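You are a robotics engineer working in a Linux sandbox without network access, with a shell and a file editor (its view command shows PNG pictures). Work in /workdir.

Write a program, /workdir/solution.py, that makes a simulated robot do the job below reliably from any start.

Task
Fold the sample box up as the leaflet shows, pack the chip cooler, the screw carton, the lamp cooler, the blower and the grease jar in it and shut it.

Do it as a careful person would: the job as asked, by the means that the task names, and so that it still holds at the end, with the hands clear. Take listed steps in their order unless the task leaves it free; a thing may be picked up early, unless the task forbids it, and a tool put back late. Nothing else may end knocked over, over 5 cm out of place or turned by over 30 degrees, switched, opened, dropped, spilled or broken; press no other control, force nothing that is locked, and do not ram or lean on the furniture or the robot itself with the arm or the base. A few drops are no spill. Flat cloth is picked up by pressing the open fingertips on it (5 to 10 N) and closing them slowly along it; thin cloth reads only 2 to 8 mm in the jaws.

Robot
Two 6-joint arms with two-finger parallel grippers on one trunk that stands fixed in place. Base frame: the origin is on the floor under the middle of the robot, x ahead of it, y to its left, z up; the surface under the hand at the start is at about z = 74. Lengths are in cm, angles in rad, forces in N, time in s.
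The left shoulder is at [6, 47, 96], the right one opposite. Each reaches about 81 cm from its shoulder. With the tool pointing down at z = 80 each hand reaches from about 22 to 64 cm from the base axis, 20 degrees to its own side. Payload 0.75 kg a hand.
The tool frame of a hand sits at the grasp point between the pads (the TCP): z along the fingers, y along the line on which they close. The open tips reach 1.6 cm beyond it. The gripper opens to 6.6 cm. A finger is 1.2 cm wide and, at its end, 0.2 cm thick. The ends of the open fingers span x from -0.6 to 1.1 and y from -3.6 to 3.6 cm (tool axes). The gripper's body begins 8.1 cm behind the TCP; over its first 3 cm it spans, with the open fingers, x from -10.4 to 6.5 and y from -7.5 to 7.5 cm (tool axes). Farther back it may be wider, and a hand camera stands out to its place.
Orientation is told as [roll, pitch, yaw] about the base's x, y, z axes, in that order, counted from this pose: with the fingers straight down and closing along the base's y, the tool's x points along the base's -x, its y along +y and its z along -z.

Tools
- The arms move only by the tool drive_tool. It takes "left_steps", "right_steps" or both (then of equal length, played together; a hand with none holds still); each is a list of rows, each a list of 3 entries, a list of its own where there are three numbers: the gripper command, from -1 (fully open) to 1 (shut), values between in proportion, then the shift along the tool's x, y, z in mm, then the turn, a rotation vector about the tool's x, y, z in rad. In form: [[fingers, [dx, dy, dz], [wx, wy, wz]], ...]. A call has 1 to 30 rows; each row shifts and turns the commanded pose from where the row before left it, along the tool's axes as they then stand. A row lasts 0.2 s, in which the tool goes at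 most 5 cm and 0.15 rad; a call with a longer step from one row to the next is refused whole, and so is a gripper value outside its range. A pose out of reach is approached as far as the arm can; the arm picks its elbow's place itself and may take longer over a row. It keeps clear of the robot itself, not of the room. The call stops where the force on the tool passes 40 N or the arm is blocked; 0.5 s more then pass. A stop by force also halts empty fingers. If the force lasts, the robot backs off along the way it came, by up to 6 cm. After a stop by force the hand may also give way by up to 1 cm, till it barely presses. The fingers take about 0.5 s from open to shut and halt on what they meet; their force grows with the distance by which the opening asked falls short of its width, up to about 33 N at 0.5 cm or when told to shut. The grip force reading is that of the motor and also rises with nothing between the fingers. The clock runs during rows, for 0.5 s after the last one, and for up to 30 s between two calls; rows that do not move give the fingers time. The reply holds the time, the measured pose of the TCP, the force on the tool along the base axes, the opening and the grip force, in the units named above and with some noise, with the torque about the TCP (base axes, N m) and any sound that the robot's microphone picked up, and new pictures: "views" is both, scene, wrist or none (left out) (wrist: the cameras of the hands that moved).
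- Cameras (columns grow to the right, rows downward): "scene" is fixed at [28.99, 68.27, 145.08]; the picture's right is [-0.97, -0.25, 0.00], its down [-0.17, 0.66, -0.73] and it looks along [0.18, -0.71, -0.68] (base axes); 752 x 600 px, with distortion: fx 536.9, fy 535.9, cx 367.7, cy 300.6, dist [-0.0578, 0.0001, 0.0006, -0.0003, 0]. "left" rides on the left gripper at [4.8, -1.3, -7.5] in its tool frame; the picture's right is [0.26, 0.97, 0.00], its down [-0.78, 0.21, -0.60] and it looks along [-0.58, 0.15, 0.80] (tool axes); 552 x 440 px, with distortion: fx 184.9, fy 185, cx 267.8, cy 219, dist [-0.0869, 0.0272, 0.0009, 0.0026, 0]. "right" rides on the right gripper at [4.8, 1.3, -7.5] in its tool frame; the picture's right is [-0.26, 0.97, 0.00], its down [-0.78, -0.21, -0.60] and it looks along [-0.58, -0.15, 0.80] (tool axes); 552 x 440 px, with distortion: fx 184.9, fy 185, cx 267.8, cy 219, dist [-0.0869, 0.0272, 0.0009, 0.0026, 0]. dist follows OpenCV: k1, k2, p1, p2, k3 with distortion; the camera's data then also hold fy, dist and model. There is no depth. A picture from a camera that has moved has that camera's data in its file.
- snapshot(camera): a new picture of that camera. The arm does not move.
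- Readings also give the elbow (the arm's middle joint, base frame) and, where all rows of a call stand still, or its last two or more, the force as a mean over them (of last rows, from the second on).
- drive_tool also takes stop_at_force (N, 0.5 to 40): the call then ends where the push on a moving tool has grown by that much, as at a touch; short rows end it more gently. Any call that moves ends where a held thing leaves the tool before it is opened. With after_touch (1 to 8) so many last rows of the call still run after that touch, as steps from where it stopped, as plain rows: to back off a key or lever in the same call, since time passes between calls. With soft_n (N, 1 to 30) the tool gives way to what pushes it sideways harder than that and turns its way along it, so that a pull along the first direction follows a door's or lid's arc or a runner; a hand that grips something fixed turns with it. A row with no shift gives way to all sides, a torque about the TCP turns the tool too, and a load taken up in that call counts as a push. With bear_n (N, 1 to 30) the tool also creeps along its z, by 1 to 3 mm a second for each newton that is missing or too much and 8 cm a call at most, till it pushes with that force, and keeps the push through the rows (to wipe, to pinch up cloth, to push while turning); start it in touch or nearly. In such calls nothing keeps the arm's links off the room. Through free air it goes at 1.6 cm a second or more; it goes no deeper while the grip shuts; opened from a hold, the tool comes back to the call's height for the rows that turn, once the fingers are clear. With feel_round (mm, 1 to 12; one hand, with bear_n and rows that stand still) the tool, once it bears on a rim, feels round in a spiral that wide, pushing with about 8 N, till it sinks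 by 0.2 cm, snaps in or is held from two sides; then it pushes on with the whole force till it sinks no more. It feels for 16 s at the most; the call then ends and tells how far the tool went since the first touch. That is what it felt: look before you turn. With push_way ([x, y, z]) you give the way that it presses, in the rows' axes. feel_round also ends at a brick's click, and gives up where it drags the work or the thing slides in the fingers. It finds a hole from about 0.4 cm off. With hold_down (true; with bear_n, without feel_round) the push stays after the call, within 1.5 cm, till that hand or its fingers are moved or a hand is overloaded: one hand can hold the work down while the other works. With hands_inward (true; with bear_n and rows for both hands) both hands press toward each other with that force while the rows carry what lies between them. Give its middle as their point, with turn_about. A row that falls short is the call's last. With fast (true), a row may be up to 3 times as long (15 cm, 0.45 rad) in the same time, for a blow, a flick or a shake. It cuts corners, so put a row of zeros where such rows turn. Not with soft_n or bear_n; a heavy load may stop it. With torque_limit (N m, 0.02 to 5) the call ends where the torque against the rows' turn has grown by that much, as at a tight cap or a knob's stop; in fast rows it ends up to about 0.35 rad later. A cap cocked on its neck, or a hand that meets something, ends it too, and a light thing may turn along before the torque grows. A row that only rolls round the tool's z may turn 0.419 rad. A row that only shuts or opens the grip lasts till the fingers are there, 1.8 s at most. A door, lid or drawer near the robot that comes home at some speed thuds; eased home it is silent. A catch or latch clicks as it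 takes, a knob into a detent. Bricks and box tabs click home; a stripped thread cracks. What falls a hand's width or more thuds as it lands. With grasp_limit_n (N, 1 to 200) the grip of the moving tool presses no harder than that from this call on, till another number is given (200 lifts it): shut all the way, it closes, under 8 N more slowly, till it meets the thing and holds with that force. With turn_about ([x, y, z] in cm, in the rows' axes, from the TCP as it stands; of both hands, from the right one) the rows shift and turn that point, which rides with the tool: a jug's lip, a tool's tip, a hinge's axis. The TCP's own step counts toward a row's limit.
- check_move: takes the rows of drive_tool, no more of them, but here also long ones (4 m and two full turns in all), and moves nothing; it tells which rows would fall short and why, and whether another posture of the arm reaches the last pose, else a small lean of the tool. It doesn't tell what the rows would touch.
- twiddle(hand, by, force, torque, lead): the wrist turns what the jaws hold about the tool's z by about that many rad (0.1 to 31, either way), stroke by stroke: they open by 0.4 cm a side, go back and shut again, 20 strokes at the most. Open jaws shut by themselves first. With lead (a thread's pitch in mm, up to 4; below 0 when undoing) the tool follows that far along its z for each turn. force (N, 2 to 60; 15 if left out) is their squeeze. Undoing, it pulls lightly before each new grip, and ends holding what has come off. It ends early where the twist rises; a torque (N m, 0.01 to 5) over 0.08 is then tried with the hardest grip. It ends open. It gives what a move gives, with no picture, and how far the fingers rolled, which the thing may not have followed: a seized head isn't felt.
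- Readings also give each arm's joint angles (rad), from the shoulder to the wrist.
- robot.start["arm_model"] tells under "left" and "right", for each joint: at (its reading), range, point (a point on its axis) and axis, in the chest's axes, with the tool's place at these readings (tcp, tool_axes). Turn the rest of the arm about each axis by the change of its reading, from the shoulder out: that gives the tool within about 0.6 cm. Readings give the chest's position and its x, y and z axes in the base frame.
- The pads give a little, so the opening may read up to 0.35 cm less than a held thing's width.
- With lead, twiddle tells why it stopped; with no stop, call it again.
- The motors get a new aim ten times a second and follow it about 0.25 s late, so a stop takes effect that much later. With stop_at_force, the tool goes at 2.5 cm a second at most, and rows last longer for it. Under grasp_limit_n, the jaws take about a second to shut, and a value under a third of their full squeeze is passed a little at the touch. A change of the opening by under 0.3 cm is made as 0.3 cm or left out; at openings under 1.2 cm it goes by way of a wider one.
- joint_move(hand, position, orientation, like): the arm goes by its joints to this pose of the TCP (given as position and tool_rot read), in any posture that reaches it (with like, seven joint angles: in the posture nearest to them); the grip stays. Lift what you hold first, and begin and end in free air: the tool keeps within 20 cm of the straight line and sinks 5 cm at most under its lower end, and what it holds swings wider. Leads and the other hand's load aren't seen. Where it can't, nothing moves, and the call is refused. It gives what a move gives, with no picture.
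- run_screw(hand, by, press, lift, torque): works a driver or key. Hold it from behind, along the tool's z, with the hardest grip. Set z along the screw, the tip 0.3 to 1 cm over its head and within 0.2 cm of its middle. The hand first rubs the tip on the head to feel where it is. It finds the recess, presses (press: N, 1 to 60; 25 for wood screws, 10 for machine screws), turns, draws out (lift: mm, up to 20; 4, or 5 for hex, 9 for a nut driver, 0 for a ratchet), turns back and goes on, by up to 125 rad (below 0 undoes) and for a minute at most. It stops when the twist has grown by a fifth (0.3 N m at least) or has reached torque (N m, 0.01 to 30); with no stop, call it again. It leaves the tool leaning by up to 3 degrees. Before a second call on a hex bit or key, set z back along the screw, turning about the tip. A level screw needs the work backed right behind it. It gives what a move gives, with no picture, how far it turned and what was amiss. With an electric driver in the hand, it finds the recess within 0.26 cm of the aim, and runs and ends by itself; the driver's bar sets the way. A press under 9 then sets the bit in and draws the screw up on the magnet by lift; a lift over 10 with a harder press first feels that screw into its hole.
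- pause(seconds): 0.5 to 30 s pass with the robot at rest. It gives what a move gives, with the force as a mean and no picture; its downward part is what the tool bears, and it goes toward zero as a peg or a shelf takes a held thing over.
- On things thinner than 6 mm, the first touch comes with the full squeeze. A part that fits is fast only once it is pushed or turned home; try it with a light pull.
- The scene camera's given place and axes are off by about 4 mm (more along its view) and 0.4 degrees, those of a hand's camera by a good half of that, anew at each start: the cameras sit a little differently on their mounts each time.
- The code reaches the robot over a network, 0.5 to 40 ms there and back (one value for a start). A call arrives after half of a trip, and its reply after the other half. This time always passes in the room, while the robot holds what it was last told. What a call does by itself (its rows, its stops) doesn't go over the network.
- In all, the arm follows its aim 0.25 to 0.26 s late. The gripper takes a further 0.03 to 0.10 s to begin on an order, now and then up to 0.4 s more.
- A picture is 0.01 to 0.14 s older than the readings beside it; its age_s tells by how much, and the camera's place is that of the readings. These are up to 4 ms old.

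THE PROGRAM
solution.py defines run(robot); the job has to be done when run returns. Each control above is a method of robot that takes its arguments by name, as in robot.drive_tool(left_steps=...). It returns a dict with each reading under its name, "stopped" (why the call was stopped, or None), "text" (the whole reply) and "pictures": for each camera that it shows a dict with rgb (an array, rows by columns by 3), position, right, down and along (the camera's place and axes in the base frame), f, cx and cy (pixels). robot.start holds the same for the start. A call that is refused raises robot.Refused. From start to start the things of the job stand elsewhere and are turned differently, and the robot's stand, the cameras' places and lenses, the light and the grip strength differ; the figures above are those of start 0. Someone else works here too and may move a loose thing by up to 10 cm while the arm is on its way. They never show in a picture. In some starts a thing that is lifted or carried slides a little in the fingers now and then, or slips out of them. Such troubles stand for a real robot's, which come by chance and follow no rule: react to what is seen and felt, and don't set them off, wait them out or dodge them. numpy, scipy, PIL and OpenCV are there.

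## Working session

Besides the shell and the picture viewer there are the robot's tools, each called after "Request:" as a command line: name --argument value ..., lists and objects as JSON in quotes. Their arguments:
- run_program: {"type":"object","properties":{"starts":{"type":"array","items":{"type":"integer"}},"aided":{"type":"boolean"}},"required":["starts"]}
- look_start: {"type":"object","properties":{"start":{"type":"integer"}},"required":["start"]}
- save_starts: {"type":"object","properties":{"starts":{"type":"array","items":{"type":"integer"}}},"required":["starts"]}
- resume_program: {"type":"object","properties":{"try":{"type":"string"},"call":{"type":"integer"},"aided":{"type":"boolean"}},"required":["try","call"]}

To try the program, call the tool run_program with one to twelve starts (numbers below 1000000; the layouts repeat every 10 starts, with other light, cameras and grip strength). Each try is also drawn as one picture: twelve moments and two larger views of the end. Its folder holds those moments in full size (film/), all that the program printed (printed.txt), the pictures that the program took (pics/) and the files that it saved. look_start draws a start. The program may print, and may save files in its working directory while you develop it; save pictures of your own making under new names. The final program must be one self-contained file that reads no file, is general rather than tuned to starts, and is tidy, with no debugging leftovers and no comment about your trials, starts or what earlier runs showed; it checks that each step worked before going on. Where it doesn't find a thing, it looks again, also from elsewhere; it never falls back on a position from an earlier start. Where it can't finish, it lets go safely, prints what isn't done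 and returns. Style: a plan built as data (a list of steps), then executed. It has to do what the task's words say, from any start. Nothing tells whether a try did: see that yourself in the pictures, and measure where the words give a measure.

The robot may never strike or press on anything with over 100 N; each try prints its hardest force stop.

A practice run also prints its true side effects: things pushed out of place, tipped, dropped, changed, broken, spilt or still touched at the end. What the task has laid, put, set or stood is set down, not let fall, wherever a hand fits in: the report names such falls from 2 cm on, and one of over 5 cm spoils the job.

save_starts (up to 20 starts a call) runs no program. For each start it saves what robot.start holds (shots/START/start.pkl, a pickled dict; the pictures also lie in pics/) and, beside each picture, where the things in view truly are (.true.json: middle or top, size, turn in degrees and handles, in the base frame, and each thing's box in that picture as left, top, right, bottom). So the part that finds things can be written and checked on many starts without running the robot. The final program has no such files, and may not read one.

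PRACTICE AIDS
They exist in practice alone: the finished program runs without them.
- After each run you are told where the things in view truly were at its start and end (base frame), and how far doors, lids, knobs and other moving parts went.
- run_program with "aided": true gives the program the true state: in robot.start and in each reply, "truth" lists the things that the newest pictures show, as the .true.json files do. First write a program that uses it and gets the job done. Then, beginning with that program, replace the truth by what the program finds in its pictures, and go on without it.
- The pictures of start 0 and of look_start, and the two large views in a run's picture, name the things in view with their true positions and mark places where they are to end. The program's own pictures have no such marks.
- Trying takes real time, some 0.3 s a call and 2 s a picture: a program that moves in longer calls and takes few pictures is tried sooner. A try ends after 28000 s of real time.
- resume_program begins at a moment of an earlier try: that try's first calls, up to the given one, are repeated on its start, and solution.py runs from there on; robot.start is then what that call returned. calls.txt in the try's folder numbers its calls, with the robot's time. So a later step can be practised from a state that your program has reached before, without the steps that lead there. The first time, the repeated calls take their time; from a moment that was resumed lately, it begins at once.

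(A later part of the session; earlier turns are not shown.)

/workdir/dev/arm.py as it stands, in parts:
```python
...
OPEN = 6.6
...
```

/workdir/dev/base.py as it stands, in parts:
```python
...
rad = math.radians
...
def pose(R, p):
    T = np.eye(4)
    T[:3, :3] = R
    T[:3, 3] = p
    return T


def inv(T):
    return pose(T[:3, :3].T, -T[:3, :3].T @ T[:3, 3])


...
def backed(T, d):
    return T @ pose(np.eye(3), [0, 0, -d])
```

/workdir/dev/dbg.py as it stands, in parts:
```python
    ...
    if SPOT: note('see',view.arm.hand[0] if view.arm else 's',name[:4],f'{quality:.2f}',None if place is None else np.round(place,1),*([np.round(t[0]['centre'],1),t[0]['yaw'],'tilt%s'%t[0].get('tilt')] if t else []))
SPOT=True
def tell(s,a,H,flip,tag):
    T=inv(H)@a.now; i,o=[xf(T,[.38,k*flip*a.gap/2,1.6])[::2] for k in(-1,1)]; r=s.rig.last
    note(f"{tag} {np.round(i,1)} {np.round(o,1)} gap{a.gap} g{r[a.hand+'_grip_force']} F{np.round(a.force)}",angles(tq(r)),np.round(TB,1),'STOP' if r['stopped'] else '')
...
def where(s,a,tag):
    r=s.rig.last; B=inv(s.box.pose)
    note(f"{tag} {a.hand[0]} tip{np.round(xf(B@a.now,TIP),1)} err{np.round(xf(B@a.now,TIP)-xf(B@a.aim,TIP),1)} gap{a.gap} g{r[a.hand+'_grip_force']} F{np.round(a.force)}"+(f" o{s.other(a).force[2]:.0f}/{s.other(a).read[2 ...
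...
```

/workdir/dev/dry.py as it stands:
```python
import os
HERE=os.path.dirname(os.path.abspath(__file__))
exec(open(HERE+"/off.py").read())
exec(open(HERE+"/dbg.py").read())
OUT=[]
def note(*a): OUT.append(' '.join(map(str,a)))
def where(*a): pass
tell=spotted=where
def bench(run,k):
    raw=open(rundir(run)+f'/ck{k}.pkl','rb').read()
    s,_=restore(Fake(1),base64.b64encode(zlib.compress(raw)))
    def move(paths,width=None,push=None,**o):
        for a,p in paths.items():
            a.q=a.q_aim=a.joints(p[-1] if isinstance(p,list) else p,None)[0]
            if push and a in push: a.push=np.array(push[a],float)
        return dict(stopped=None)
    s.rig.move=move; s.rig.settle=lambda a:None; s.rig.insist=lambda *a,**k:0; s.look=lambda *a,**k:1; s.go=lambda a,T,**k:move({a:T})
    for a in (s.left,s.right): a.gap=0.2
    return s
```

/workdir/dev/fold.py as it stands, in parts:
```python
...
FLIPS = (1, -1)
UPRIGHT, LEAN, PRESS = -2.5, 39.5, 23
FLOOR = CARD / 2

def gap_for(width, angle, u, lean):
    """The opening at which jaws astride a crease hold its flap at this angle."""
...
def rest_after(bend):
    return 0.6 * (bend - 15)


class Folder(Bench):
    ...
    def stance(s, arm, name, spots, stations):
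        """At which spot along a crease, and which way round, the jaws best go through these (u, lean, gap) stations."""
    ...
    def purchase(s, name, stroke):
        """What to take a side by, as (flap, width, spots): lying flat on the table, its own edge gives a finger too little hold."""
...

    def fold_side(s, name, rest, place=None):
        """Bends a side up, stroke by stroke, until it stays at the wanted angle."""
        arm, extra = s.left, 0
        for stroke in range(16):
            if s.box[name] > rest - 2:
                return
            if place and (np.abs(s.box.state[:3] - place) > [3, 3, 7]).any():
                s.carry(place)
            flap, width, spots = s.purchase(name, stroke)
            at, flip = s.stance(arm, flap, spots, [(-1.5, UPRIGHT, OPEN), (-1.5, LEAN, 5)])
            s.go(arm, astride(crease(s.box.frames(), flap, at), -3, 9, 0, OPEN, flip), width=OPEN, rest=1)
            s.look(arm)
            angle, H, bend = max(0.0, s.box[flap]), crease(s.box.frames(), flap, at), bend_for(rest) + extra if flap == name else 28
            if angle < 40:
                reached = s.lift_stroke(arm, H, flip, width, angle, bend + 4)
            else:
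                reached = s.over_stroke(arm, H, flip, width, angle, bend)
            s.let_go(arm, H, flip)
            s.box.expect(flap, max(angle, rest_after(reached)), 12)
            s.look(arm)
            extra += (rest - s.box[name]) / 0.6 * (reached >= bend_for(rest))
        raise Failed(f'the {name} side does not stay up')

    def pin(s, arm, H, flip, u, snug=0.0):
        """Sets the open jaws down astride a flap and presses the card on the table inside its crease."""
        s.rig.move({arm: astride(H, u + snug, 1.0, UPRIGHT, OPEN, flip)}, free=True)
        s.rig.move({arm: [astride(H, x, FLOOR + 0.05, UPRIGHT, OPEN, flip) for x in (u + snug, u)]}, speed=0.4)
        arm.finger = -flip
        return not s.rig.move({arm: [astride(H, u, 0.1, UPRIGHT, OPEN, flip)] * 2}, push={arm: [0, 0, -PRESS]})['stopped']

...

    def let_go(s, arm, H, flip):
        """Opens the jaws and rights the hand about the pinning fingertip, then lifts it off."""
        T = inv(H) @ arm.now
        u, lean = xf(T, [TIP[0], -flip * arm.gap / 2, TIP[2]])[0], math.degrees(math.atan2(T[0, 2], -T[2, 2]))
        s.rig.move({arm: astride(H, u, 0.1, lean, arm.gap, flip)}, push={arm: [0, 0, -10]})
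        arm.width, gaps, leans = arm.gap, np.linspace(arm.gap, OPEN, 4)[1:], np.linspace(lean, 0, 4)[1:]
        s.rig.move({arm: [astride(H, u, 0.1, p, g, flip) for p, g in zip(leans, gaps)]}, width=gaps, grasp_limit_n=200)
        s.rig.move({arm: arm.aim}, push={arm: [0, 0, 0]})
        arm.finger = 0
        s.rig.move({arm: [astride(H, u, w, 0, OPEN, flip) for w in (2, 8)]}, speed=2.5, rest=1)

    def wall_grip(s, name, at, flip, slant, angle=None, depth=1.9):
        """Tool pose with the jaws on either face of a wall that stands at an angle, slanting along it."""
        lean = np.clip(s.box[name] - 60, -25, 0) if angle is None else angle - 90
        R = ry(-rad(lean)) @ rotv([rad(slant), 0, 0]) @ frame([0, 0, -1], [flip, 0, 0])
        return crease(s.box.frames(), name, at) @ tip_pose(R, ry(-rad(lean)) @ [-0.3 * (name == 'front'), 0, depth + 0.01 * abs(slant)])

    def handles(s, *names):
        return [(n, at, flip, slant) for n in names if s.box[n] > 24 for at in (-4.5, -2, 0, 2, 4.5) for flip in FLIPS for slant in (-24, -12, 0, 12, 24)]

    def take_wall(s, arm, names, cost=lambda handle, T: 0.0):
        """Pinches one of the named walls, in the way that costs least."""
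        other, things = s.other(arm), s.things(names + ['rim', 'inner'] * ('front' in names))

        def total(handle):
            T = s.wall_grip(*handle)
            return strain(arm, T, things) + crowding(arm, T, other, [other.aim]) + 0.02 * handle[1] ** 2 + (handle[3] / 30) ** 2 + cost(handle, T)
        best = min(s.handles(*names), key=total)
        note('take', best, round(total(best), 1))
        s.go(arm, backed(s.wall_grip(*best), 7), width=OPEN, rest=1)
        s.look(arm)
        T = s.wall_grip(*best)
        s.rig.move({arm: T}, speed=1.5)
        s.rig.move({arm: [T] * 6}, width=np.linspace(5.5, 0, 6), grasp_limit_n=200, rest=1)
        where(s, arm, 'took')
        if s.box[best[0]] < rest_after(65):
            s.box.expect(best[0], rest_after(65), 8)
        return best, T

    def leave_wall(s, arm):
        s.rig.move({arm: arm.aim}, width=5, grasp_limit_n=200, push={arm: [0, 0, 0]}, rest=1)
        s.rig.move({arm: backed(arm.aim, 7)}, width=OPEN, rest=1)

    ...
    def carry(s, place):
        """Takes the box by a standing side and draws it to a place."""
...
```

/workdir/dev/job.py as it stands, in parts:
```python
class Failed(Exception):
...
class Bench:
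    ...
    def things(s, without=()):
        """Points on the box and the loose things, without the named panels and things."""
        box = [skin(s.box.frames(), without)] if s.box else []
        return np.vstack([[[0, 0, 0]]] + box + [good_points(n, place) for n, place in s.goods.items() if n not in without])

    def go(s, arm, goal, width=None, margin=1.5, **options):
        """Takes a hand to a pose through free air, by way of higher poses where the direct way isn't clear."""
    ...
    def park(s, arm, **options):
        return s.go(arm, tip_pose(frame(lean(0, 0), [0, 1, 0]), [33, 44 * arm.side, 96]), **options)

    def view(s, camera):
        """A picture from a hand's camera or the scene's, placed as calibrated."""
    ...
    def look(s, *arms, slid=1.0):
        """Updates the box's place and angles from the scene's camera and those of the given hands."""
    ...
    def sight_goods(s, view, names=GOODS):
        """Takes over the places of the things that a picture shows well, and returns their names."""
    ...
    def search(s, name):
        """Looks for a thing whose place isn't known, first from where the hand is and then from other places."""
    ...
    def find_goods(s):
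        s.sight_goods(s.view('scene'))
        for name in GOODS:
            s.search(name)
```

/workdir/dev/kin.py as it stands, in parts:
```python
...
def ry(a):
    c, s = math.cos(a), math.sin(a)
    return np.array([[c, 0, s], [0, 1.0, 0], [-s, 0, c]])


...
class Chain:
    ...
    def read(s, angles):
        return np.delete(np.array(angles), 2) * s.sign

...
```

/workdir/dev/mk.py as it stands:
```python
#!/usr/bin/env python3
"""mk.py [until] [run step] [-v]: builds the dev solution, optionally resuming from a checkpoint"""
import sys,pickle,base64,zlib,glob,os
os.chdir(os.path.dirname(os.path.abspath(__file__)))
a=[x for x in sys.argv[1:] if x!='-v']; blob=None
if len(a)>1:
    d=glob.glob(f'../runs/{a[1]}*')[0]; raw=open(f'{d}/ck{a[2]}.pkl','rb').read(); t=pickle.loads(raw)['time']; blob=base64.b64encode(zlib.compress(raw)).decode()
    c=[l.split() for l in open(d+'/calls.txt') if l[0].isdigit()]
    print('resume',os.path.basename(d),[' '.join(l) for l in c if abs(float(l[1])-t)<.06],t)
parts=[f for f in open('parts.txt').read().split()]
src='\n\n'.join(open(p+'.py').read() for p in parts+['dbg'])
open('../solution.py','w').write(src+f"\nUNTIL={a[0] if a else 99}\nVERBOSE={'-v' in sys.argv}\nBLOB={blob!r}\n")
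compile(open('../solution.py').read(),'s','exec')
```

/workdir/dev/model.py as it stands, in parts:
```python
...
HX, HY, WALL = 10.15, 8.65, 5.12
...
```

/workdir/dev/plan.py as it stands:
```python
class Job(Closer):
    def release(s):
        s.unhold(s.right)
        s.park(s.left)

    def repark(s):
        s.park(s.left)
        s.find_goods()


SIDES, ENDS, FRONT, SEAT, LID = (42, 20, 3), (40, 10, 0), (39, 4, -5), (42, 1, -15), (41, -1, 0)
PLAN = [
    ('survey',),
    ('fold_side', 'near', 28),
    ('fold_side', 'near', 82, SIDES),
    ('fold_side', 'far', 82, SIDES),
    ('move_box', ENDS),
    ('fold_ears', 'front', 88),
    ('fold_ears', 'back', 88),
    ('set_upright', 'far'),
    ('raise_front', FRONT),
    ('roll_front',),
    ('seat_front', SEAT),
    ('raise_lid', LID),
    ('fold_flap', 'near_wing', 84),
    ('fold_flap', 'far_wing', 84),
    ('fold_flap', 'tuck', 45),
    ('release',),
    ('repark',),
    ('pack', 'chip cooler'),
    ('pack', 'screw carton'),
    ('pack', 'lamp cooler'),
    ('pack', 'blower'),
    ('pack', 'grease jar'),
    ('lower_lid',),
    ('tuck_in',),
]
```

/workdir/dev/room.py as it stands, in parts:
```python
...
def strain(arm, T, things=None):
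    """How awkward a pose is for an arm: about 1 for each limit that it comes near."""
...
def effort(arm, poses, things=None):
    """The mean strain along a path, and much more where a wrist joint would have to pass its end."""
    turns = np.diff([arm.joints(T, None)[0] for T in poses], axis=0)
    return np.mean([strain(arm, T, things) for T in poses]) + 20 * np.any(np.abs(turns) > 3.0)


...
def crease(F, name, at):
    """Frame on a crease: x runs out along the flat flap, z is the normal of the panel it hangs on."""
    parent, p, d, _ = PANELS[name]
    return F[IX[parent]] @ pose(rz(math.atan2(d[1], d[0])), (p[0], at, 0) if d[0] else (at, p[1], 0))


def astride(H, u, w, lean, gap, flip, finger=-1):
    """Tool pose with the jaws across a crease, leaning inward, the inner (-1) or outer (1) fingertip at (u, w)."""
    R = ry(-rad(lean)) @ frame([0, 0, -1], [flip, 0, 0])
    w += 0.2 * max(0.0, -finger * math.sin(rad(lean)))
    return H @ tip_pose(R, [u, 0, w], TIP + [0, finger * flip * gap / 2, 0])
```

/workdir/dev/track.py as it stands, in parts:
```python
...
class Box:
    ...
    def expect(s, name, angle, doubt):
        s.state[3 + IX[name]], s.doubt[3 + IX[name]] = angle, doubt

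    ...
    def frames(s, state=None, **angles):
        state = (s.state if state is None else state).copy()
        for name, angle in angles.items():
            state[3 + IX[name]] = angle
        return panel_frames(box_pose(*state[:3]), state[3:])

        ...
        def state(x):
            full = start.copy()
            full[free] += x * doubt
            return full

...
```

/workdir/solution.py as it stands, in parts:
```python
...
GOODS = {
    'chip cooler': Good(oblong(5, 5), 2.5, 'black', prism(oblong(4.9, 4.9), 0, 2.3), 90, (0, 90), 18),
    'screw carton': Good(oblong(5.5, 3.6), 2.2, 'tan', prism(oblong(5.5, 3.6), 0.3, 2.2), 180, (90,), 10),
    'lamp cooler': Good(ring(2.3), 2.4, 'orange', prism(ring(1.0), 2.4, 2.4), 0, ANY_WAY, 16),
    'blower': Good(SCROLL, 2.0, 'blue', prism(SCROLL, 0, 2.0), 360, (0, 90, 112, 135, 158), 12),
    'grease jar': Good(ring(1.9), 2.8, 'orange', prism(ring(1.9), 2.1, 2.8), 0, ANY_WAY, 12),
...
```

Request:
resume_program --try "073_start1" --call 744 --aided true

```text
start 1: the program ran to its end; ended at 1356 s after 124 calls; force stops 0; side effects: none; picture: runs/076_start1/film.png
truly, at the start (base frame, cm): sample box middle [42.0, 3.9, 74.1], turned 13.0 degrees; chip cooler middle [36.5, -21.9, 75.2], turned -65.0 degrees; sample box inside top [42.0, 4.0, 74.3], turned 13.0 degrees; screw carton middle [42.6, -34.2, 75.1], turned -107.0 degrees; lamp cooler middle [46.3, -25.4, 75.2], turned -98.0 degrees; blower middle [60.3, -19.6, 75.0], turned -125.0 degrees; grease jar middle [57.0, -35.9, 75.4], turned -105.0 degrees; sample box left side middle [29.6, 1.0, 74.1], turned to 0.0 degrees (shut 90.0, open 0.0); sample box left back ear middle [27.1, 11.9, 74.1], turned to 0.0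 degrees (shut 90.0, open 0.0); sample box left front ear middle [32.1, -9.9, 74.1], turned to -0.0 degrees (shut 90.0, open 0.0); sample box back wall middle [39.5, 14.8, 74.1], turned to -0.0 degrees (shut 90.0, open 0.0); sample box front wall middle [44.5, -7.1, 74.1], turned to -0.0 degrees (shut 90.0, open 0.0); sample box wall top middle [45.2, -9.9, 74.1], turned to -0.0 degrees (shut 90.0, open 0.0); sample box left lid wing middle [25.6, 23.0, 74.1], turned to 0.0 degrees (shut 90.0, open 0.0); sample box inner wall middle [45.8, -12.6, 74.1], turned to -0.0 degrees (shut 90.0, open 0.0); sample box lid middle [37.1, 25.3, 74.1], turned to -0.0 degrees (shut 90.0, open 0.0)
truly, at the end (base frame, cm): sample box inside top [41.8, -0.4, 74.3], turned 0.0 degrees; sample box wall top middle [41.9, -8.9, 79.3], turned to 79.0 degrees (shut 90.0, open 0.0); sample box inner wall middle [41.9, -8.6, 76.9], turned to 100.1 degrees (shut 90.0, open 0.0); sample box back wall middle [41.7, 8.1, 76.7], turned to 89.0 degrees (shut 90.0, open 0.0); sample box front wall middle [41.9, -9.3, 76.7], turned to 89.5 degrees (shut 90.0, open 0.0); sample box lid flap middle [41.9, -8.2, 76.6], turned to 87.1 degrees (shut 90.0, open 0.0); sample box lid middle [41.8, 0.0, 79.0], turned to 92.9 degrees (shut 90.0, open 0.0); sample box right lid wing middle [51.6, -0.2, 77.0], turned to 87.9 degrees (shut 90.0, open 0.0); sample box left lid wing middle [32.1, -0.3, 77.0], turned to 89.3 degrees (shut 90.0, open 0.0); sample box right side middle [52.0, -0.5, 76.7], turned to 89.5 degrees (shut 90.0, open 0.0); sample box left side middle [31.6, -0.7, 76.7], turned to 89.5 degrees (shut 90.0, open 0.0); sample box leaflet middle [78.4, -5.1, 87.3], turned -97.0 degrees
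truly, parts that move: sample box left side turns from 90 (shut) to 0 (open) degrees: 0 at the start, 0 to 89.5 on the way, 89.5 at the end; sample box left back ear turns from 90 (shut) to 0 (open) degrees: 0 at the start, 0 to 90 on the way, 90 at the end; sample box left front ear turns from 90 (shut) to 0 (open) degrees: -0 at the start, -0 to 89.7 on the way, 89.7 at the end; sample box back wall turns from 90 (shut) to 0 (open) degrees: -0 at the start, -0 to 90.5 on the way, 89 at the end; sample box front wall turns from 90 (shut) to 0 (open) degrees: -0 at the start, -0 to 89.6 on the way, 89.5 at the end; sample box wall top turns from 90 (shut) to 0 (open) degrees: -0 at the start, -0 to 79 on the way, 79 at the end; sample box left lid wing turns from 90 (shut) to 0 (open) degrees: 0 at the start, 0 to 90.1 on the way, 89.3 at the end; sample box inner wall turns from 90 (shut) to 0 (open) degrees: -0 at the start, -0 to 100.1 on the way, 100.1 at the end
```

```bash
cd /workdir/dev; W=150 ./l | sed 's/K[12]. L[12]. nW.. fW.. T5. //' | grep -v 'see s.*None'
```

```text
/workdir/runs/076_start1
1152 == 16 repark
1156 see s chip 0.31 [33.8 25.3 74. 19.] [36.5 -21.9 75.2] -65.0 tilt0
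1156 see s scre 0.75 [42.4 -34.1 74. 90.] [42.6 -34.2 75.1] -107.0 tilt0
1156 see s blow 0.96 [60.1 -19.7 74. 235.] [60.3 -19.6 75.] -125.0 tilt0
1156 see s grea 0.88 [56.8 -35.8 74. 0.] [57. -35.9 75.4] -105.0 tilt0
1157 see r chip 0.00 None [36.5 -21.9 75.2] -65.0 tilt0
1157 see r lamp 0.00 None
1157 see s chip 0.31 [33.6 25.4 74. 13.] [36.5 -21.9 75.2] -65.0 tilt0
1157 see r chip 0.00 None [36.5 -21.9 75.2] -65.0 tilt0
1157 see r lamp 0.00 None
1157 see s chip 0.28 [40.9 41. 74. 53.] [36.5 -21.9 75.2] -65.0 tilt0
1163 see r chip 0.00 None [36.5 -21.9 75.2] -65.0 tilt0
1163 see r lamp 0.94 [46.2 -25.4 74. 0.] [46.3 -25.4 75.2] -98.0 tilt0
1163 see s chip 0.92 [36.3 -22.1 74. 20.] [36.5 -21.9 75.2] -65.0 tilt0
1163 == 17 pack chip cooler
1163 look#0 113 0.62 x10 [42. -1.3 0.6] | d[-0.2 0. 0.6] nB82 fB8
1163 grip chip cooler 2.0 take 0.0 tilt 0 across 180 [37.1 -3.9 74.3 90.6]
1170 see r chip 0.92 [36.2 -21.9 74. 26.] [36.5 -21.9 75.2] -65.0 tilt0
1171 see r chip 0.94 [36.2 -21.7 74. 26.] [36.5 -21.9 75.2] -65.0 tilt0
1173 at r tip[-6.2 -20.5 0.3] err[-0.1 -0.1 -0.1] gap6.59 g0.1 F[1. 1. 5.] [42.2 -1.
1175 gripped 5.0 r tip[-6.2 -20.5 0.3] err[-0.1 -0.1 -0.1] gap4.94 g14.9 F[1. -1. 9.] K17 L17 nW90 fW86 
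1177 carry r tip[-6.3 -20.4 7.6] err[-0.2 -0.1 -0.2] gap4.94 g14.9 F[-1. -1. -9.] [4
1180 carry r tip[-5.1 -2.7 7.8] err[-0.1 -0.1 -0.3] gap4.94 g15.0 F[-12. -18. -1.] [4
1182 carry r tip[-5. -2.6 1.4] err[-0. -0. -0.2] gap4.94 g14.9 F[3. 4. 5.] [42.2 -1
1183 carry r tip[-5. -2.6 0.5] err[-0. -0. 0.] gap4.94 g15.3 F[3. 3. 8.] [42.2 -1.3 
1188 see r chip 0.92 [37.1 -4. 74.3 1.] [37.6 -3.9 75.5] 0.0 tilt0
1188 == 18 pack screw carton
1188 look#1 91 0.62 x10 [42. -1.3 0.6] | d[-0.2 -0. 0.6] nB82 fB85
1188 grip screw carton 1.3 take 0.0 tilt 18 across -90 [37. 2.5 74.3 90.6]
1201 see r scre 0.92 [42.4 -34.3 74. 74.] [42.6 -34.2 75.1] -107.0 tilt0
1201 moved [42.43488657 -34.32561344 74. 74.] [42.43784798 -34.11817605 74. 90.]
1201 look#2 105 0.58 x10 [42. -1.3 0.6] | d[-0.2 -0. 0.6] nB82 fB8
1201 grip screw carton 1.2 take 0.0 tilt 18 across -90 [37. 2.5 74.3 90.6]
1205 see r scre 0.95 [42.4 -34.3 74. 73.] [42.6 -34.2 75.1] -107.0 tilt0
1207 see r scre 0.96 [42.4 -34.3 74. 73.] [42.6 -34.2 75.1] -107.0 tilt0
1208 at r tip[-0.1 -32.8 0.3] err[-0.2 0. -0.1] gap5.6 g0.0 F[-9. -2. 6.] [42.2 -
1210 gripped 3.6 r tip[0.2 -32.7 0.2] err[0.1 0.1 -0.2] gap3.5 g9.4 F[-5. -2. 5.] K17 L17 nW90 fW86 T5
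1212 carry r tip[0. -32.7 7.6] err[-0.1 0. -0.3] gap3.5 g9.2 F[-2. -0. -10.] [
1217 carry r tip[-4.9 3.9 7.9] err[0.1 -0.2 -0.3] gap3.5 g9.1 F[-12. -17. 0.] [42.
1219 carry r tip[-5.2 3.9 1.4] err[-0.2 -0.2 -0.3] gap3.5 g9.2 F[4. 2. 4.] [42.2 -1.3
1220 carry r tip[-5.2 4. 0.5] err[-0.2 -0.2 -0.1] gap3.5 g9.6 F[-8. -12. 9.] [42.
1225 see r scre 0.92 [36.8 2.2 74.3 91.] [37. 2.3 75.4] -90.0 tilt0
1225 == 19 pack lamp cooler
1225 look#3 61 0.46 x10 [42. -1.4 0.7] | d[-0.2 -0.1 0.7] nB82 fB85
1225 grip lamp cooler 3.1 take 0.0 tilt -36 across 20 [47.4 -4.2 74.3 60.7]
1233 see r lamp 0.95 [46.1 -25.5 74. 0.] [46.3 -25.4 75.2] -98.0 tilt0
1234 see r lamp 0.94 [46.1 -25.5 74. 0.] [46.3 -25.4 75.2] -98.0 tilt0
1236 at r tip[3.9 -24.5 0.3] err[-0.1 0.1 -0.2] gap6.59 g0.0 F[2. 3. 3.] [42.2 -1.
1237 gripped 4.6 r tip[3.9 -24.6 0.3] err[-0.1 -0. -0.2] gap4.5 g13.9 F[-3. -3. 5.] K17 L17 nW90 fW86 T
1239 carry r tip[3.8 -24.6 7.6] err[-0.1 -0.1 -0.4] gap4.5 g13.6 F[-1. -1. -9.] [42
1242 carry r tip[5.5 -3. 8.1] err[-0.2 -0.1 -0.2] gap4.5 g14.3 F[-9. -14. 4.] [42
1244 carry r tip[5.6 -2.9 1.6] err[-0.1 0.1 -0.2] gap4.5 g14.2 F[-10. -15. 5.] [42
1245 carry r tip[5.6 -3. 0.6] err[-0.1 0. -0.1] gap4.5 g14.2 F[-10. -14. 6.] [42
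1251 see r lamp 0.97 [47.3 -4.1 74.3 0.] [47.5 -4.1 75.5] -37.0 tilt0
1251 == 20 pack blower
1251 look#4 82 0.63 x10 [42. -1.3 0.7] | d[-0.2 -0. 0.7] nB82 fB85
1251 grip blower 3.5 take 0.0 tilt -36 across -90 [47.3 2.6 74.3 240.7]
1259 see r blow 0.96 [60.1 -19.5 74. 236.] [60.3 -19.6 75.] -125.0 tilt0
1261 see r blow 0.97 [60.1 -19.5 74. 235.] [60.3 -19.6 75.] -125.0 tilt0
1262 at r tip[18.1 -18.2 0.4] err[-0. -0.2 -0.1] gap6.59 g0.1 F[-15. -7. 7.] [42
1265 gripped 5.0 r tip[18.3 -18.1 0.5] err[0.2 -0. -0.] gap4.86 g12.4 F[-9. -3. 5.] K17 L17 nW90 fW86 
1266 carry r tip[18.1 -18. 8.1] err[0. 0. 0.1] gap4.86 g12.6 F[-1. 0. -8.] [42.2
1270 carry r tip[5.5 4.2 8.3] err[0. -0. 0.1] gap4.86 g12.4 F[-15. -16. 2.] [42.2
1272 carry r tip[5.5 4.3 1.7] err[0. 0.1 -0.1] gap4.86 g12.5 F[-12. -14. 6.] [42.2
1273 carry r tip[5.6 4.3 0.7] err[0.1 0.1 0.1] gap4.86 g12.9 F[-9. -12. 6.] [42.2 -1
1278 see r blow 0.95 [47.4 2.9 74.3 251.] [47.5 2.7 75.3] -121.0 tilt0
1278 == 21 pack grease jar
1278 look#5 62 0.43 x10 [42. -1.4 0.7] | d[-0.2 -0.1 0.7] nB82 fB85
1278 grip grease jar 1.2 take 0.0 tilt 18 across -100 [42.3 -1. 74.3 30.7]
1288 see r grea 0.97 [56.8 -36. 74. 0.] [57. -35.9 75.4] -105.0 tilt0
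1290 see r grea 0.98 [56.9 -35.9 74. 0.] [57. -35.9 75.4] -105.0 tilt0
1291 at r tip[14.3 -34.8 0.2] err[-0.3 -0. -0.2] gap5.78 g0.1 F[-13. -3. 5.] [42
1294 gripped 3.8 r tip[14.5 -34.9 0.2] err[-0.1 -0.1 -0.2] gap3.5 g9.6 F[-6. -1. 4.] K17 L17 nW90 fW86 T5
1295 carry r tip[14.5 -34.9 7.5] err[-0.2 -0.1 -0.4] gap3.5 g10.6 F[0. 0. -9.] [42
1300 carry r tip[0.4 0.5 7.8] err[-0.1 0. -0.4] gap3.5 g10.5 F[-12. -18. 0.] [42.2 
1302 carry r tip[0.4 0.5 1.4] err[-0.1 -0. -0.3] gap3.5 g10.6 F[2. 4. 5.] [42.2 -1.3 
1303 carry r tip[0.4 0.5 0.5] err[-0.1 0. -0.1] gap3.5 g9.8 F[0. 1. 7.] [42.2 -1.3 0
1308 see r grea 0.97 [42.4 -0.9 74.3 0.] [42.6 -0.8 75.7] -74.0 tilt0
1308 == 22 lower_lid
1308 lower -1 0.0 0.0
1324 lid l tip[0.1 6.3 14.3] err[0.1 0. -0.1] gap3.08 g0.0 F[-10. 9. 3.] K73 L43 nW90 fW86 T52 [42.2
1326 lid l tip[0.2 8.7 7.9] err[0.2 -0. 0.] gap4.01 g0.4 F[4. -2. 5.] K72 L50 nW90 fW85 T52 [42.2 -1.3 
1328 lid l tip[0.3 6.8 6.3] err[0.3 -0.2 0.5] gap5.34 g1.1 F[-9. 10. 6.] nB90 fB90 K90 L57 nW90 fW87 T51 [42.2 -1.3 
1330 held [-0.7 0. -3.9] l tip[0.2 7. 5.8] err[0.2 0. 0.] gap5.36 g1.5 F[-0. 2. 7.] nB90 fB90 K90 L62 nW90 fW87 
1331 == 23 tuck_in
1331 tuck -1 0.0
1336 look#6 492 0.93 [42. -1.3 0.6] K90 L62 nW90 fW90 T51 | d[-0.2 -0. 0.6] nB90 fB90 F9
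1339 bend r tip[-0.1 -6.4 11.6] err[-0.1 0.1 -0.] gap3.44 g0.5 F[-11. -12. 3.] o5/80.84 nB90 fB90 K90 L65 nW90 fW87
1339 bent [-0. 0.6 0.] r tip[-0.1 -6.4 11.6] err[-0.1 0.1 -0.] gap3.44 g0.5 F[-11. -12. 3.] o5/80.84 nB90 fB90 
1341 bend r tip[-0. -5.7 11.] err[-0. 0.1 -0.1] gap3.46 g1.3 F[-11. -15. 3.] o6/80.83 nB90 fB90 K89 L66 nW90 fW87
1341 bent [-0. 1.3 0.] r tip[-0. -5.7 11.] err[-0. 0.1 -0.1] gap3.46 g1.3 F[-11. -15. 3.] o6/80.83 nB90 fB90 
1342 bend r tip[0. -4.9 11.] err[0. 0.2 0.2] gap3.5 g2.6 F[-11. -18. 5.] o5/80.79 nB90 fB90 K85 L72 nW90 fW87 T10
1342 bent [-0. 1.9 0.] r tip[0. -4.9 11.] err[0. 0.2 0.2] gap3.5 g2.6 F[-11. -18. 5.] o5/80.79 nB90 fB90 K85 
1342 look#7 253 0.67 [41.8 -1. 0.6] K88 L61 nW90 fW90 T53 | d[-0.4 0.2 -0.4] nB90 fB90 F9
1344 entered r tip[-0.1 -5.6 7.1] err[-0.1 0.3 0.1] gap3.46 g1.7 F[2. -3. 4.] o5/79.91 nB90 fB90 K87 L86 nW90 fW87
1346 down l tip[-0. 7. 4.3] err[-0. 0.4 -0.] gap5.34 g0.6 F[-10. 12. 8.] nB90 fB90 K90 L86 nW90 fW87 T94 [42.
1354 pressed r tip[-0.2 -6.4 5.] err[-0.2 -0.4 -0.6] gap6.57 g0.0 F[2. 2. 10.] o4/79.40 nB90 fB90 K90 L92 nW90 fW87
1356 free r tip[-0.1 -6. 9.8] err[-0.1 -0. -0.3] gap6.59 g0.0 F[-2. -2. -8.] nB90 fB90 K89 L93 nW90 fW87 T87 [42.2 -
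1356 look#8 488 0.88 [41.5 -0.6 0.4] K89 L88 nW90 fW90 T90 | d[-0.7 0.6 -0.6] nB90 fB90 F9
```

```bash
cd /workdir/dev; ls old; ls ../runs | tr '\n' ' ' | cut -c1-1500; echo; W=150 ./n 048 | tail -50; grep -l "wall_grip" old/* 
```

```text
an10.py
an11.py
an12.py
an2.py
an3.py
an4.py
an5.py
an6.py
an7.py
an8.py
an9.py
c1.py
e1.py
e10.py
e11.py
e12.py
e13.py
e14.py
e15.py
e2.py
e3.py
e4.py
e5.py
e6.py
e7.py
e8.py
e9.py
mk.sh
rect.py
refine.py
top.py
x1.py
002_start0 003_start0 004_start0 005_start0 006_start0 007_start0 008_start0 009_start0 010_start0 011_start0 012_start0 013_start0 014_start0 015_start0 016_start0 016_start1 016_start2 017_start0 018_start0 019_start0 020_start0 021_start0 022_start0 023_start0 024_start0 025_start0 026_start1 027_start1 028_start1 029_start1 030_start1 031_start1 032_start1 033_start1 034_start1 035_start1 036_start1 037_start1 038_start1 039_start1 040_start1 041_start1 042_start1 043_start1 044_start1 045_start1 046_start1 047_start1 048_start1 049_start1 050_start1 051_start1 052_start1 053_start1 054_start1 055_start1 056_start1 057_start1 058_start1 059_start1 060_start1 061_start1 062_start1 063_start1 064_start1 065_start1 066_start1 067_start1 068_start1 069_start1 070_start1 071_start1 072_start1 073_start1 074_start1 075_start0 075_start11 075_start2 075_start3 075_start4 075_start5 075_start6 075_start7 075_start8 075_start9 076_start1 

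460 look#41 676 0.90 [42. 20.4 3.5] n81 nB6 fB10 | d[-0.3 0. 0.5] n77 nF-1 nB2 fB8
460 stance far 10.4 1 0.6
465 look#42 458 0.93 [42. 20.4 3.4] n82 nB6 fB7 | d[-0.3 0. 0.4] n77 nF-1 nB2 fB8
477 lift [27.9 18.5 6.4] [-2. 0.1] [4. 2.1] gap6.35 g6.9 F[18. -6. 13.] n77 f22 nF-1 nB2 fB20 K2 [42.1 20.4 4.] 
479 lift [55.1 39.5 5.9] [-2. 0.2] [2.6 3.8] gap5.79 g6.8 F[12. 0. 11.] n74 f47 nF-1 nB2 fB22 K2 [42.1 20.4 4.] 
479 STOP row 1 (left hand): the held thing left the tool; the commanded pose is now the 
486 look#43 445 0.91 [40.9 20.4 3.8] n83 f20 nB5 fB9 | d[-0.3 0.1 -0.2] n74 f19 nF-1 nB2 fB7
486 stance far 4.3 1 0.2
488 look#44 456 0.88 [41. 20.3 3.7] n83 f20 nB5 fB9 | d[-0.2 0. -0.3] n74 f19 nF-1 nB2 fB7
500 lift [48.2 18.5 6.] [-2.1 0.2] [3.7 2.] gap6.06 g6.8 F[19. -8. 12.] n74 f47 nF-1 nB2 fB7 [41.1 20.3 4.] 
501 lift [76.3 39.5 5.3] [-2.2 0.2] [2. 3.4] gap5.24 g4.5 F[12. -4. 13.] n74 f77 nF-1 nB2 fB7 [41. 20.3 4.] 
506 look#45 366 0.84 [38.6 20.1 3.2] n82 f35 nB7 fB9 | d[-0.4 -0.1 0.2] n74 f36 nF-1 nB2 fB7
506 stance far 2.2 1 0.0
508 look#46 413 0.85 [38.6 20.2 3.2] n83 f35 nB6 fB9 | d[-0.4 -0. 0.2] n74 f36 nF-1 nB2 fB7
520 lift [67.3 18.5 5.3] [-2.5 0.1] [0.7 1.1] gap3.42 g2.5 F[4. -5. 17.] n74 f93 nF-1 nB2 fB7 [39. 20.2 3.] 
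524 look#47 412 0.86 [37.9 20.1 3.1] n84 f47 nB8 fB8 | d[-0.3 -0.1 0.1] n74 f48 nF-1 nB2 fB7
527 look#48 347 0.67 x10 [37.2 20.1 2.8] n83 f52 nB4 fB4 | d[-1. -0.1 -0.2] n74 f48 nF-1 nB2 fB7
527 carry ('near', (-6.5), -1) 5.2
538 look#49 316 0.71 x10 [41.7 19.8 3.1] n82 f50 nB5 fB4 | d[-0.6 -0.1 -0.9] n77 f47 nF-1 nB2 fB7
538 stance far 4.3 -1 0.4
548 look#50 526 0.80 [41.9 19.9 3.2] n82 f46 nB6 fB8 | d[-0.4 -0. -0.8] n77 f47 nF-1 nB2 fB7
560 over 146 u-2.5 want gap 1.42 [-2.4 0.3] [-0.8 1.1] gap1.81 g0.1 F[2. 0. 3.] n76 f100 nF-1 nB2 fB6 [41. 18.5 13.] 
566 look#51 409 0.94 [40.5 18.9 13.3] n77 f61 nB3 fB7 | d[-0.2 -0. 0.3] n76 f61 nF-1 nB2 fB6
582 look#52 489 0.78 x5 [40.1 18.9 13.1] n79 f57 nB13 fB7 | d[-0.6 0. 0.1] n76 f61 nF-1 nB2 fB6
582 carry ('near', (-3.25), -1) 0.0
592 look#53 341 0.72 x8 [41.7 19.7 3.1] n79 f58 nB7 fB6 | d[-0.5 -0.1 0.1] n77 f60 nF-1 nB2 fB6
592 stance far 4.3 -1 0.4
602 look#54 518 0.79 [41.7 19.8 2.9] n82 f59 nB5 fB7 | d[-0.5 0. -0.1] n77 f60 nF-1 nB2 fB6
613 over 152 u-3.3 want gap 1.58 [-3.2 0.3] [-1. 1.4] gap2.43 g0.2 F[3. -1. 3.] n76 f97 nF-1 nB2 fB6 [40.5 18.2 9.] 
618 look#55 448 0.95 [39.6 18.4 9.4] n76 f66 nB3 fB6 | d[-0.2 -0.1 0.4] n76 f65 nF-1 nB3 fB6
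635 look#56 490 0.77 [39.2 18.4 8.9] n79 f63 nB8 fB6 | d[-0.6 -0.1 -0.1] n76 f65 nF-1 nB3 fB6
635 carry ('near', (-6.5), -1) 0.3
644 look#57 324 0.74 x10 [41.9 20.2 3.] n79 f64 nB6 fB6 | d[-0.4 -0. 0.] n77 f65 nF-1 nB3 fB6
644 stance far 4.3 -1 0.5
655 look#58 505 0.81 [41.8 20.3 2.9] n82 f63 nB5 fB7 | d[-0.5 0.1 -0.1] n77 f65 nF-1 nB3 fB6
666 over 172 u-3.8 want gap 0.57 [-3.7 0.2] [-1.2 1.6] gap2.89 g0.1 F[6. -5. 4.] n76 f88 nF-1 nB3 fB6 [39.7 17.6 5.] 
672 look#59 449 0.93 [39.3 18.4 6.1] n77 f66 nB3 fB7 | d[-0.2 -0. 0.1] n76 f66 nF-1 nB3 fB6
672 stance far 2.2 1 0.1
683 look#60 398 0.94 [39.2 18.4 6.1] n77 f65 nB3 fB6 | d[-0.3 0. 0.1] n76 f66 nB3 fB6
691 over 172 u-3.9 want gap 0.57 [-3.6 0.8] [-2.8 1.4] gap1.03 g10.8 F[18. -2. 18.] n76 f141 fF-9 nB3 fB-9 [38.3 18.8 4.] 
696 look#61 347 0.94 [38. 18.8 4.2] n77 f78 nB3 | d[-0.3 -0. 0.2] n76 f77 fF-1 nB3 fB-2
696 stance far 2.2 1 0.0
698 look#62 375 0.96 [38. 18.8 4.2] n77 f77 nB3 | d[-0.3 -0. 0.2] n76 f77 fF-1 nB3 fB-2
702 STOP row 1 (left hand): the force on the tool passed its limit at 44 N (the readings
703 over 172 u-4.4 want gap 0.66 [-4.4 0.2] [1.6 -0.1] gap6.0 g0.0 F[-5. 4. 1.] n76 f77 fF-1 nB3 fB-2 [38.4 18.8 4.] STOP
707 look#63 405 0.98 [38.1 18.8 4.3] n77 f78 nB3 fB-1 | d[-0.3 -0. 0.3] n76 f77 fF-1 nB3 fB-2
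707 stance far 2.2 1 0.0
709 look#64 380 0.95 [38.1 18.8 4.2] n77 f78 nB3 fB-1 | d[-0.3 -0. 0.2] n76 f77 fF-1 nB3 fB-2
717 over 172 u-4.4 want gap 0.66 [-3.9 0.8] [-3. 1.5] gap1.1 g10.3 F[17. -2. 18.] n76 f143 fF-13 nB3 fB-13 [37.3 18.9 5.] 
722 look#65 341 0.91 x7 [37. 18.8 4.7] n76 f83 nB3 fB-2 | d[-0.3 -0.1 -0.3] n76 f82 fF-2 nB3 fB-2
```

```bash
cd /workdir/dev; ls -ld --time-style=full-iso ../runs/07[456]* | awk '{print $7,$9}' | cut -c1-8,19-; cat > /tmp/a.py <<'E'
import sys; sys.path.insert(0,'/workdir/dev')
from dry import *
s=bench('075_start2',1)
s.left.q_aim=s.left.q; 
for name in ('near','far'):
  s.box.state[3:]=0; s.box.expect(name,30,0); s.box.expect('near',77 if name=='far' else 30,0)
  for yaw in (-10,0,10,20):
    print(name,yaw,end=': ')
    for x,y in ((40,10),(43,10),(40,15),(43,15),(40,20),(43,20),(46,20),(43,25)):
        s.box.state[:3]=x,y,yaw; H=crease(s.box.frames(),name,0); th=s.things([name,name+'_back',name+'_front','base'])
        def cost(h):
            T=s.wall_grip(*h,depth=2.6)
            return sum(strain(s.left,H@pose(ry(-rad(d)),[0,0,0])@inv(H)@T,th) for d in (0,40,79))+.02*h[1]**2+(h[3]/30)**2
        h=min(s.handles(name),key=cost); print(f'{(x,y)} {cost(h):.1f} {h[1:]}',end=' |')
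    print()
E
python3 /tmp/a.py | sed 's/, /,/g'
```

```text
09:23:39 ../runs/074_start1
09:27:59 ../runs/075_start0
09:27:49 ../runs/075_start11
09:28:08 ../runs/075_start2
09:28:02 ../runs/075_start3
09:28:00 ../runs/075_start4
09:27:43 ../runs/075_start5
09:27:49 ../runs/075_start6
09:27:53 ../runs/075_start7
09:27:59 ../runs/075_start8
09:28:06 ../runs/075_start9
09:38:04 ../runs/076_start1
near -10: (40,10) 12.5 (4.5,-1,0) |(43,10) 12.8 (4.5,-1,12) |(40,15) 10.0 (4.5,-1,0) |(43,15) 6.1 (4.5,-1,0) |(40,20) 10.1 (4.5,-1,0) |(43,20) 4.7 (2,-1,0) |(46,20) 7.3 (4.5,-1,0) |(43,25) 4.7 (0,-1,0) |
near 0: (40,10) 14.0 (4.5,-1,0) |(43,10) 7.7 (2,-1,12) |(40,15) 12.9 (4.5,-1,0) |(43,15) 5.1 (4.5,-1,0) |(40,20) 12.5 (0,-1,0) |(43,20) 4.1 (2,-1,0) |(46,20) 5.0 (4.5,-1,0) |(43,25) 3.7 (0,-1,0) |
near 10: (40,10) 13.6 (-2,-1,12) |(43,10) 6.4 (2,-1,12) |(40,15) 11.5 (-2,-1,0) |(43,15) 5.1 (0,-1,12) |(40,20) 10.3 (-2,-1,0) |(43,20) 4.0 (0,-1,0) |(46,20) 4.2 (4.5,-1,0) |(43,25) 3.6 (-2,-1,0) |
near 20: (40,10) 9.5 (-4.5,-1,12) |(43,10) 5.2 (0,-1,12) |(40,15) 7.9 (-4.5,-1,0) |(43,15) 4.0 (2,-1,0) |(40,20) 5.9 (-4.5,-1,0) |(43,20) 3.5 (0,-1,0) |(46,20) 3.8 (4.5,-1,0) |(43,25) 3.4 (0,-1,0) |
far -10: (40,10) 41.0 (4.5,-1,0) |(43,10) 49.2 (4.5,1,-12) |(40,15) 29.3 (4.5,-1,-24) |(43,15) 42.0 (4.5,-1,0) |(40,20) 18.6 (2,1,-24) |(43,20) 36.8 (4.5,1,0) |(46,20) 49.4 (2,1,0) |(43,25) 24.7 (2,1,-24) |
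far 0: (40,10) 21.7 (4.5,1,-24) |(43,10) 39.4 (4.5,1,-12) |(40,15) 14.8 (4.5,1,-12) |(43,15) 28.2 (4.5,1,-24) |(40,20) 10.6 (4.5,-1,0) |(43,20) 21.4 (2,1,-24) |(46,20) 40.5 (4.5,-1,0) |(43,25) 15.8 (4.5,-1,0) |
far 10: (40,10) 11.1 (4.5,1,-12) |(43,10) 17.8 (2,1,-24) |(40,15) 8.8 (2,1,-12) |(43,15) 13.3 (4.5,1,-12) |(40,20) 6.8 (4.5,1,0) |(43,20) 11.1 (2,1,-12) |(46,20) 19.3 (2,1,-24) |(43,25) 9.1 (4.5,1,0) |
far 20: (40,10) 7.1 (2,1,-12) |(43,10) 9.9 (4.5,1,-12) |(40,15) 5.5 (2,1,-12) |(43,15) 8.1 (2,1,-12) |(40,20) 4.5 (4.5,1,0) |(43,20) 6.8 (4.5,-1,0) |(46,20) 10.5 (2,-1,-12) |(43,25) 5.9 (4.5,1,0) |
```

```bash
cd /workdir/dev; python3 - <<'E'
s=open('fold.py').read()
a=s.index('    def fold_side'); b=s.index('    def pin(')
s=s[:a]+'''    def lift_side(s, name, rest, place=None):
        """Takes a side off the table, stroke by stroke, until it stands high enough to be pinched."""
        arm = s.left
        for stroke in range(14):
            if s.box[name] > rest:
                return
            if place and (np.abs(s.box.state[:3] - place) > [4.5, 4, 8]).any():
                s.carry(place)
            flap, width, spots = s.purchase(name, stroke)
            first, last = (-8 if s.box[name] < 5 and width == WALL else -3), (32 if name == 'near' else 39)
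            at, flip = s.stance(arm, flap, spots, [(-1.5, first, OPEN), (-1.5, last, 5)])
            s.go(arm, astride(crease(s.box.frames(), flap, at), -3, 9, 0, OPEN, flip), width=OPEN, rest=1)
            s.look(arm)
            angle, H = max(0.0, s.box[flap]), crease(s.box.frames(), flap, at)
            reached = s.lift_stroke(arm, H, flip, width, angle, 110 if flap == name else 36, first, last)
            s.let_go(arm, H, flip)
            s.box.expect(flap, max(angle, rest_after(reached)), 12)
            s.look(arm)
        raise Failed(f'the {name} side could not be lifted off the table')

    def turn_side(s, name, place):
        """Pinches a raised side and bends it far over, so that it springs back to nearly upright."""
        arm = s.left

        def swing(T, first, last):
            H = crease(s.box.frames(), name, 0)
            return [H @ pose(ry(-rad(a - first)), [0, 0, 0]) @ inv(H) @ T for a in np.linspace(first, last, 7)]
        for attempt in range(3):
            s.carry(place)
            first = 90 + np.clip(s.box[name] - 60, -25, 0)
            handle, T = s.take_wall(arm, [name], lambda handle, T: 3 * effort(arm, swing(T, first, 144)[::3]), depth=2.7)
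            path = swing(T, 90 + np.clip(s.box[name] - 60, -25, 0), 144 + 2 * attempt)
            s.rig.move({arm: path}, speed=1.5, rest=2)
            where(s, arm, 'over')
            s.rig.move({arm: path[-2:0:-1]}, speed=2)
            s.leave_wall(arm)
            s.box.expect(name, 76, 8)
            s.look(arm)
            if s.box[name] > 72:
                return
        raise Failed(f'the {name} side does not stay up')

'''+s[b:]
a=s.index('    def pin('); b=s.index('    def let_go')
s=s[:a]+'''    def pin(s, arm, H, flip, u, lean):
        """Sets the open jaws down astride a flap, snug against its edge, and presses the card on the table inside its crease."""
        s.rig.move({arm: astride(H, u + 0.6, 1.0, lean, OPEN, flip)}, free=True)
        s.rig.move({arm: [astride(H, x, FLOOR + 0.05, lean, OPEN, flip) for x in (u + 0.6, u)]}, speed=0.4)
        arm.finger = -flip
        return not s.rig.move({arm: [astride(H, u, 0.1, lean, OPEN, flip)] * 2}, push={arm: [0, 0, -21]})['stopped']

    def lift_stroke(s, arm, H, flip, width, angle, bend, first, last):
        """The outer finger takes a low flap's edge up by friction as the hand leans; returns the bend reached."""
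        u, reached = gap_for(width, angle, 0, 0) - 0.2 - OPEN, angle
        if not s.pin(arm, H, flip, u, first):
            return reached
        s.rig.move({arm: astride(H, u, 0.1, first, OPEN - 0.1, flip)}, width=0, grasp_limit_n=6 if bend < 40 else 6.5)
        tell(s, arm, H, flip, f'pin u{u:.1f}')
        u = gap_for(width, angle, 0, 0) - arm.gap
        leans = np.linspace(first, last, 43)
        hold = width * np.sin(rad(angle - first)) + u * np.sin(rad(first))
        angles = leans + np.degrees(np.arcsin(np.clip((hold - u * np.sin(np.radians(leans))) / width, -1, 1)))
        stations = [(a, p, gap_for(width, a, u, p)) for a, p in zip(angles, leans) if a < bend + 1]
        for part in np.array_split(np.array(stations), 2):
            r = s.rig.move({arm: [astride(H, u, 0.1, p, g, flip) for a, p, g in part[::-5][::-1]]}, speed=1.2, push={arm: [0, 0, -18]})
            tell(s, arm, H, flip, f'lift {np.round(part[-1],1)}')
            if r['stopped'] or arm.gap < part[-1, 2] - 1:
                return (reached + part[-1, 0]) / 2
            reached = part[-1, 0]
        return reached

'''+s[b:]
s=s.replace("UPRIGHT, LEAN, PRESS = -2.5, 39.5, 23\n","")
s=s.replace("def take_wall(s, arm, names, cost=lambda handle, T: 0.0):","def take_wall(s, arm, names, cost=lambda handle, T: 0.0, depth=1.9):")
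s=s.replace("T = s.wall_grip(*handle)\n","T = s.wall_grip(*handle, depth)\n").replace("backed(s.wall_grip(*best), 7)","backed(s.wall_grip(*best, depth), 7)").replace("T = s.wall_grip(*best)\n","T = s.wall_grip(*best, depth)\n")
s=s.replace("def wall_grip(s, name, at, flip, slant, angle=None, depth=1.9):","def wall_grip(s, name, at, flip, slant, depth):").replace("lean = np.clip(s.box[name] - 60, -25, 0) if angle is None else angle - 90","lean = np.clip(s.box[name] - 60, -25, 0)")
open('fold.py','w').write(s)
s=open('plan.py').read()
s=s.replace("""    ('fold_side', 'near', 28),
    ('fold_side', 'near', 82, SIDES),
    ('fold_side', 'far', 82, SIDES),
""","""    ('find_goods',),
    ('lift_side', 'near', 26),
    ('turn_side', 'near', (44, 21, 4)),
    ('lift_side', 'far', 36, (42, 20, 3)),
    ('turn_side', 'far', (38, 21, 2)),
""").replace("SIDES, ENDS,","ENDS,").replace("= (42, 20, 3), (40","= (40").replace("    ('repark',),\n","").replace("""
    def repark(s):
        s.park(s.left)
        s.find_goods()
""","")
open('plan.py','w').write(s)
s=open('dbg.py').read().replace("SPOT=True","SPOT=False")
open('dbg.py','w').write(s)
s=open('job.py').read()
s=s.replace("""        s.sight_goods(s.view('scene'))
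        for name in GOODS:
            s.search(name)
""","""        s.sight_goods(s.view('scene'))
        for name in GOODS:
            s.search(name)
        s.park(s.right)
""")
open('job.py','w').write(s)
E
grep -n "wall_grip" *.py | grep -v "^fold"; cat plan.py | head -24; ./mk.py 6
```

```text
an17.py:10:    print(place,np.array(out).tolist(), round(min(strain(s.right,s.wall_grip('front',0,f,sl,90)) for f in FLIPS for sl in (0,12,-12)),1))
class Job(Closer):
    def release(s):
        s.unhold(s.right)
        s.park(s.left)


ENDS, FRONT, SEAT, LID = (40, 10, 0), (39, 4, -5), (42, 1, -15), (41, -1, 0)
PLAN = [
    ('survey',),
    ('find_goods',),
    ('lift_side', 'near', 26),
    ('turn_side', 'near', (44, 21, 4)),
    ('lift_side', 'far', 36, (42, 20, 3)),
    ('turn_side', 'far', (38, 21, 2)),
    ('move_box', ENDS),
    ('fold_ears', 'front', 88),
    ('fold_ears', 'back', 88),
    ('set_upright', 'far'),
    ('raise_front', FRONT),
    ('roll_front',),
    ('seat_front', SEAT),
    ('raise_lid', LID),
    ('fold_flap', 'near_wing', 84),
    ('fold_flap', 'far_wing', 84),
```

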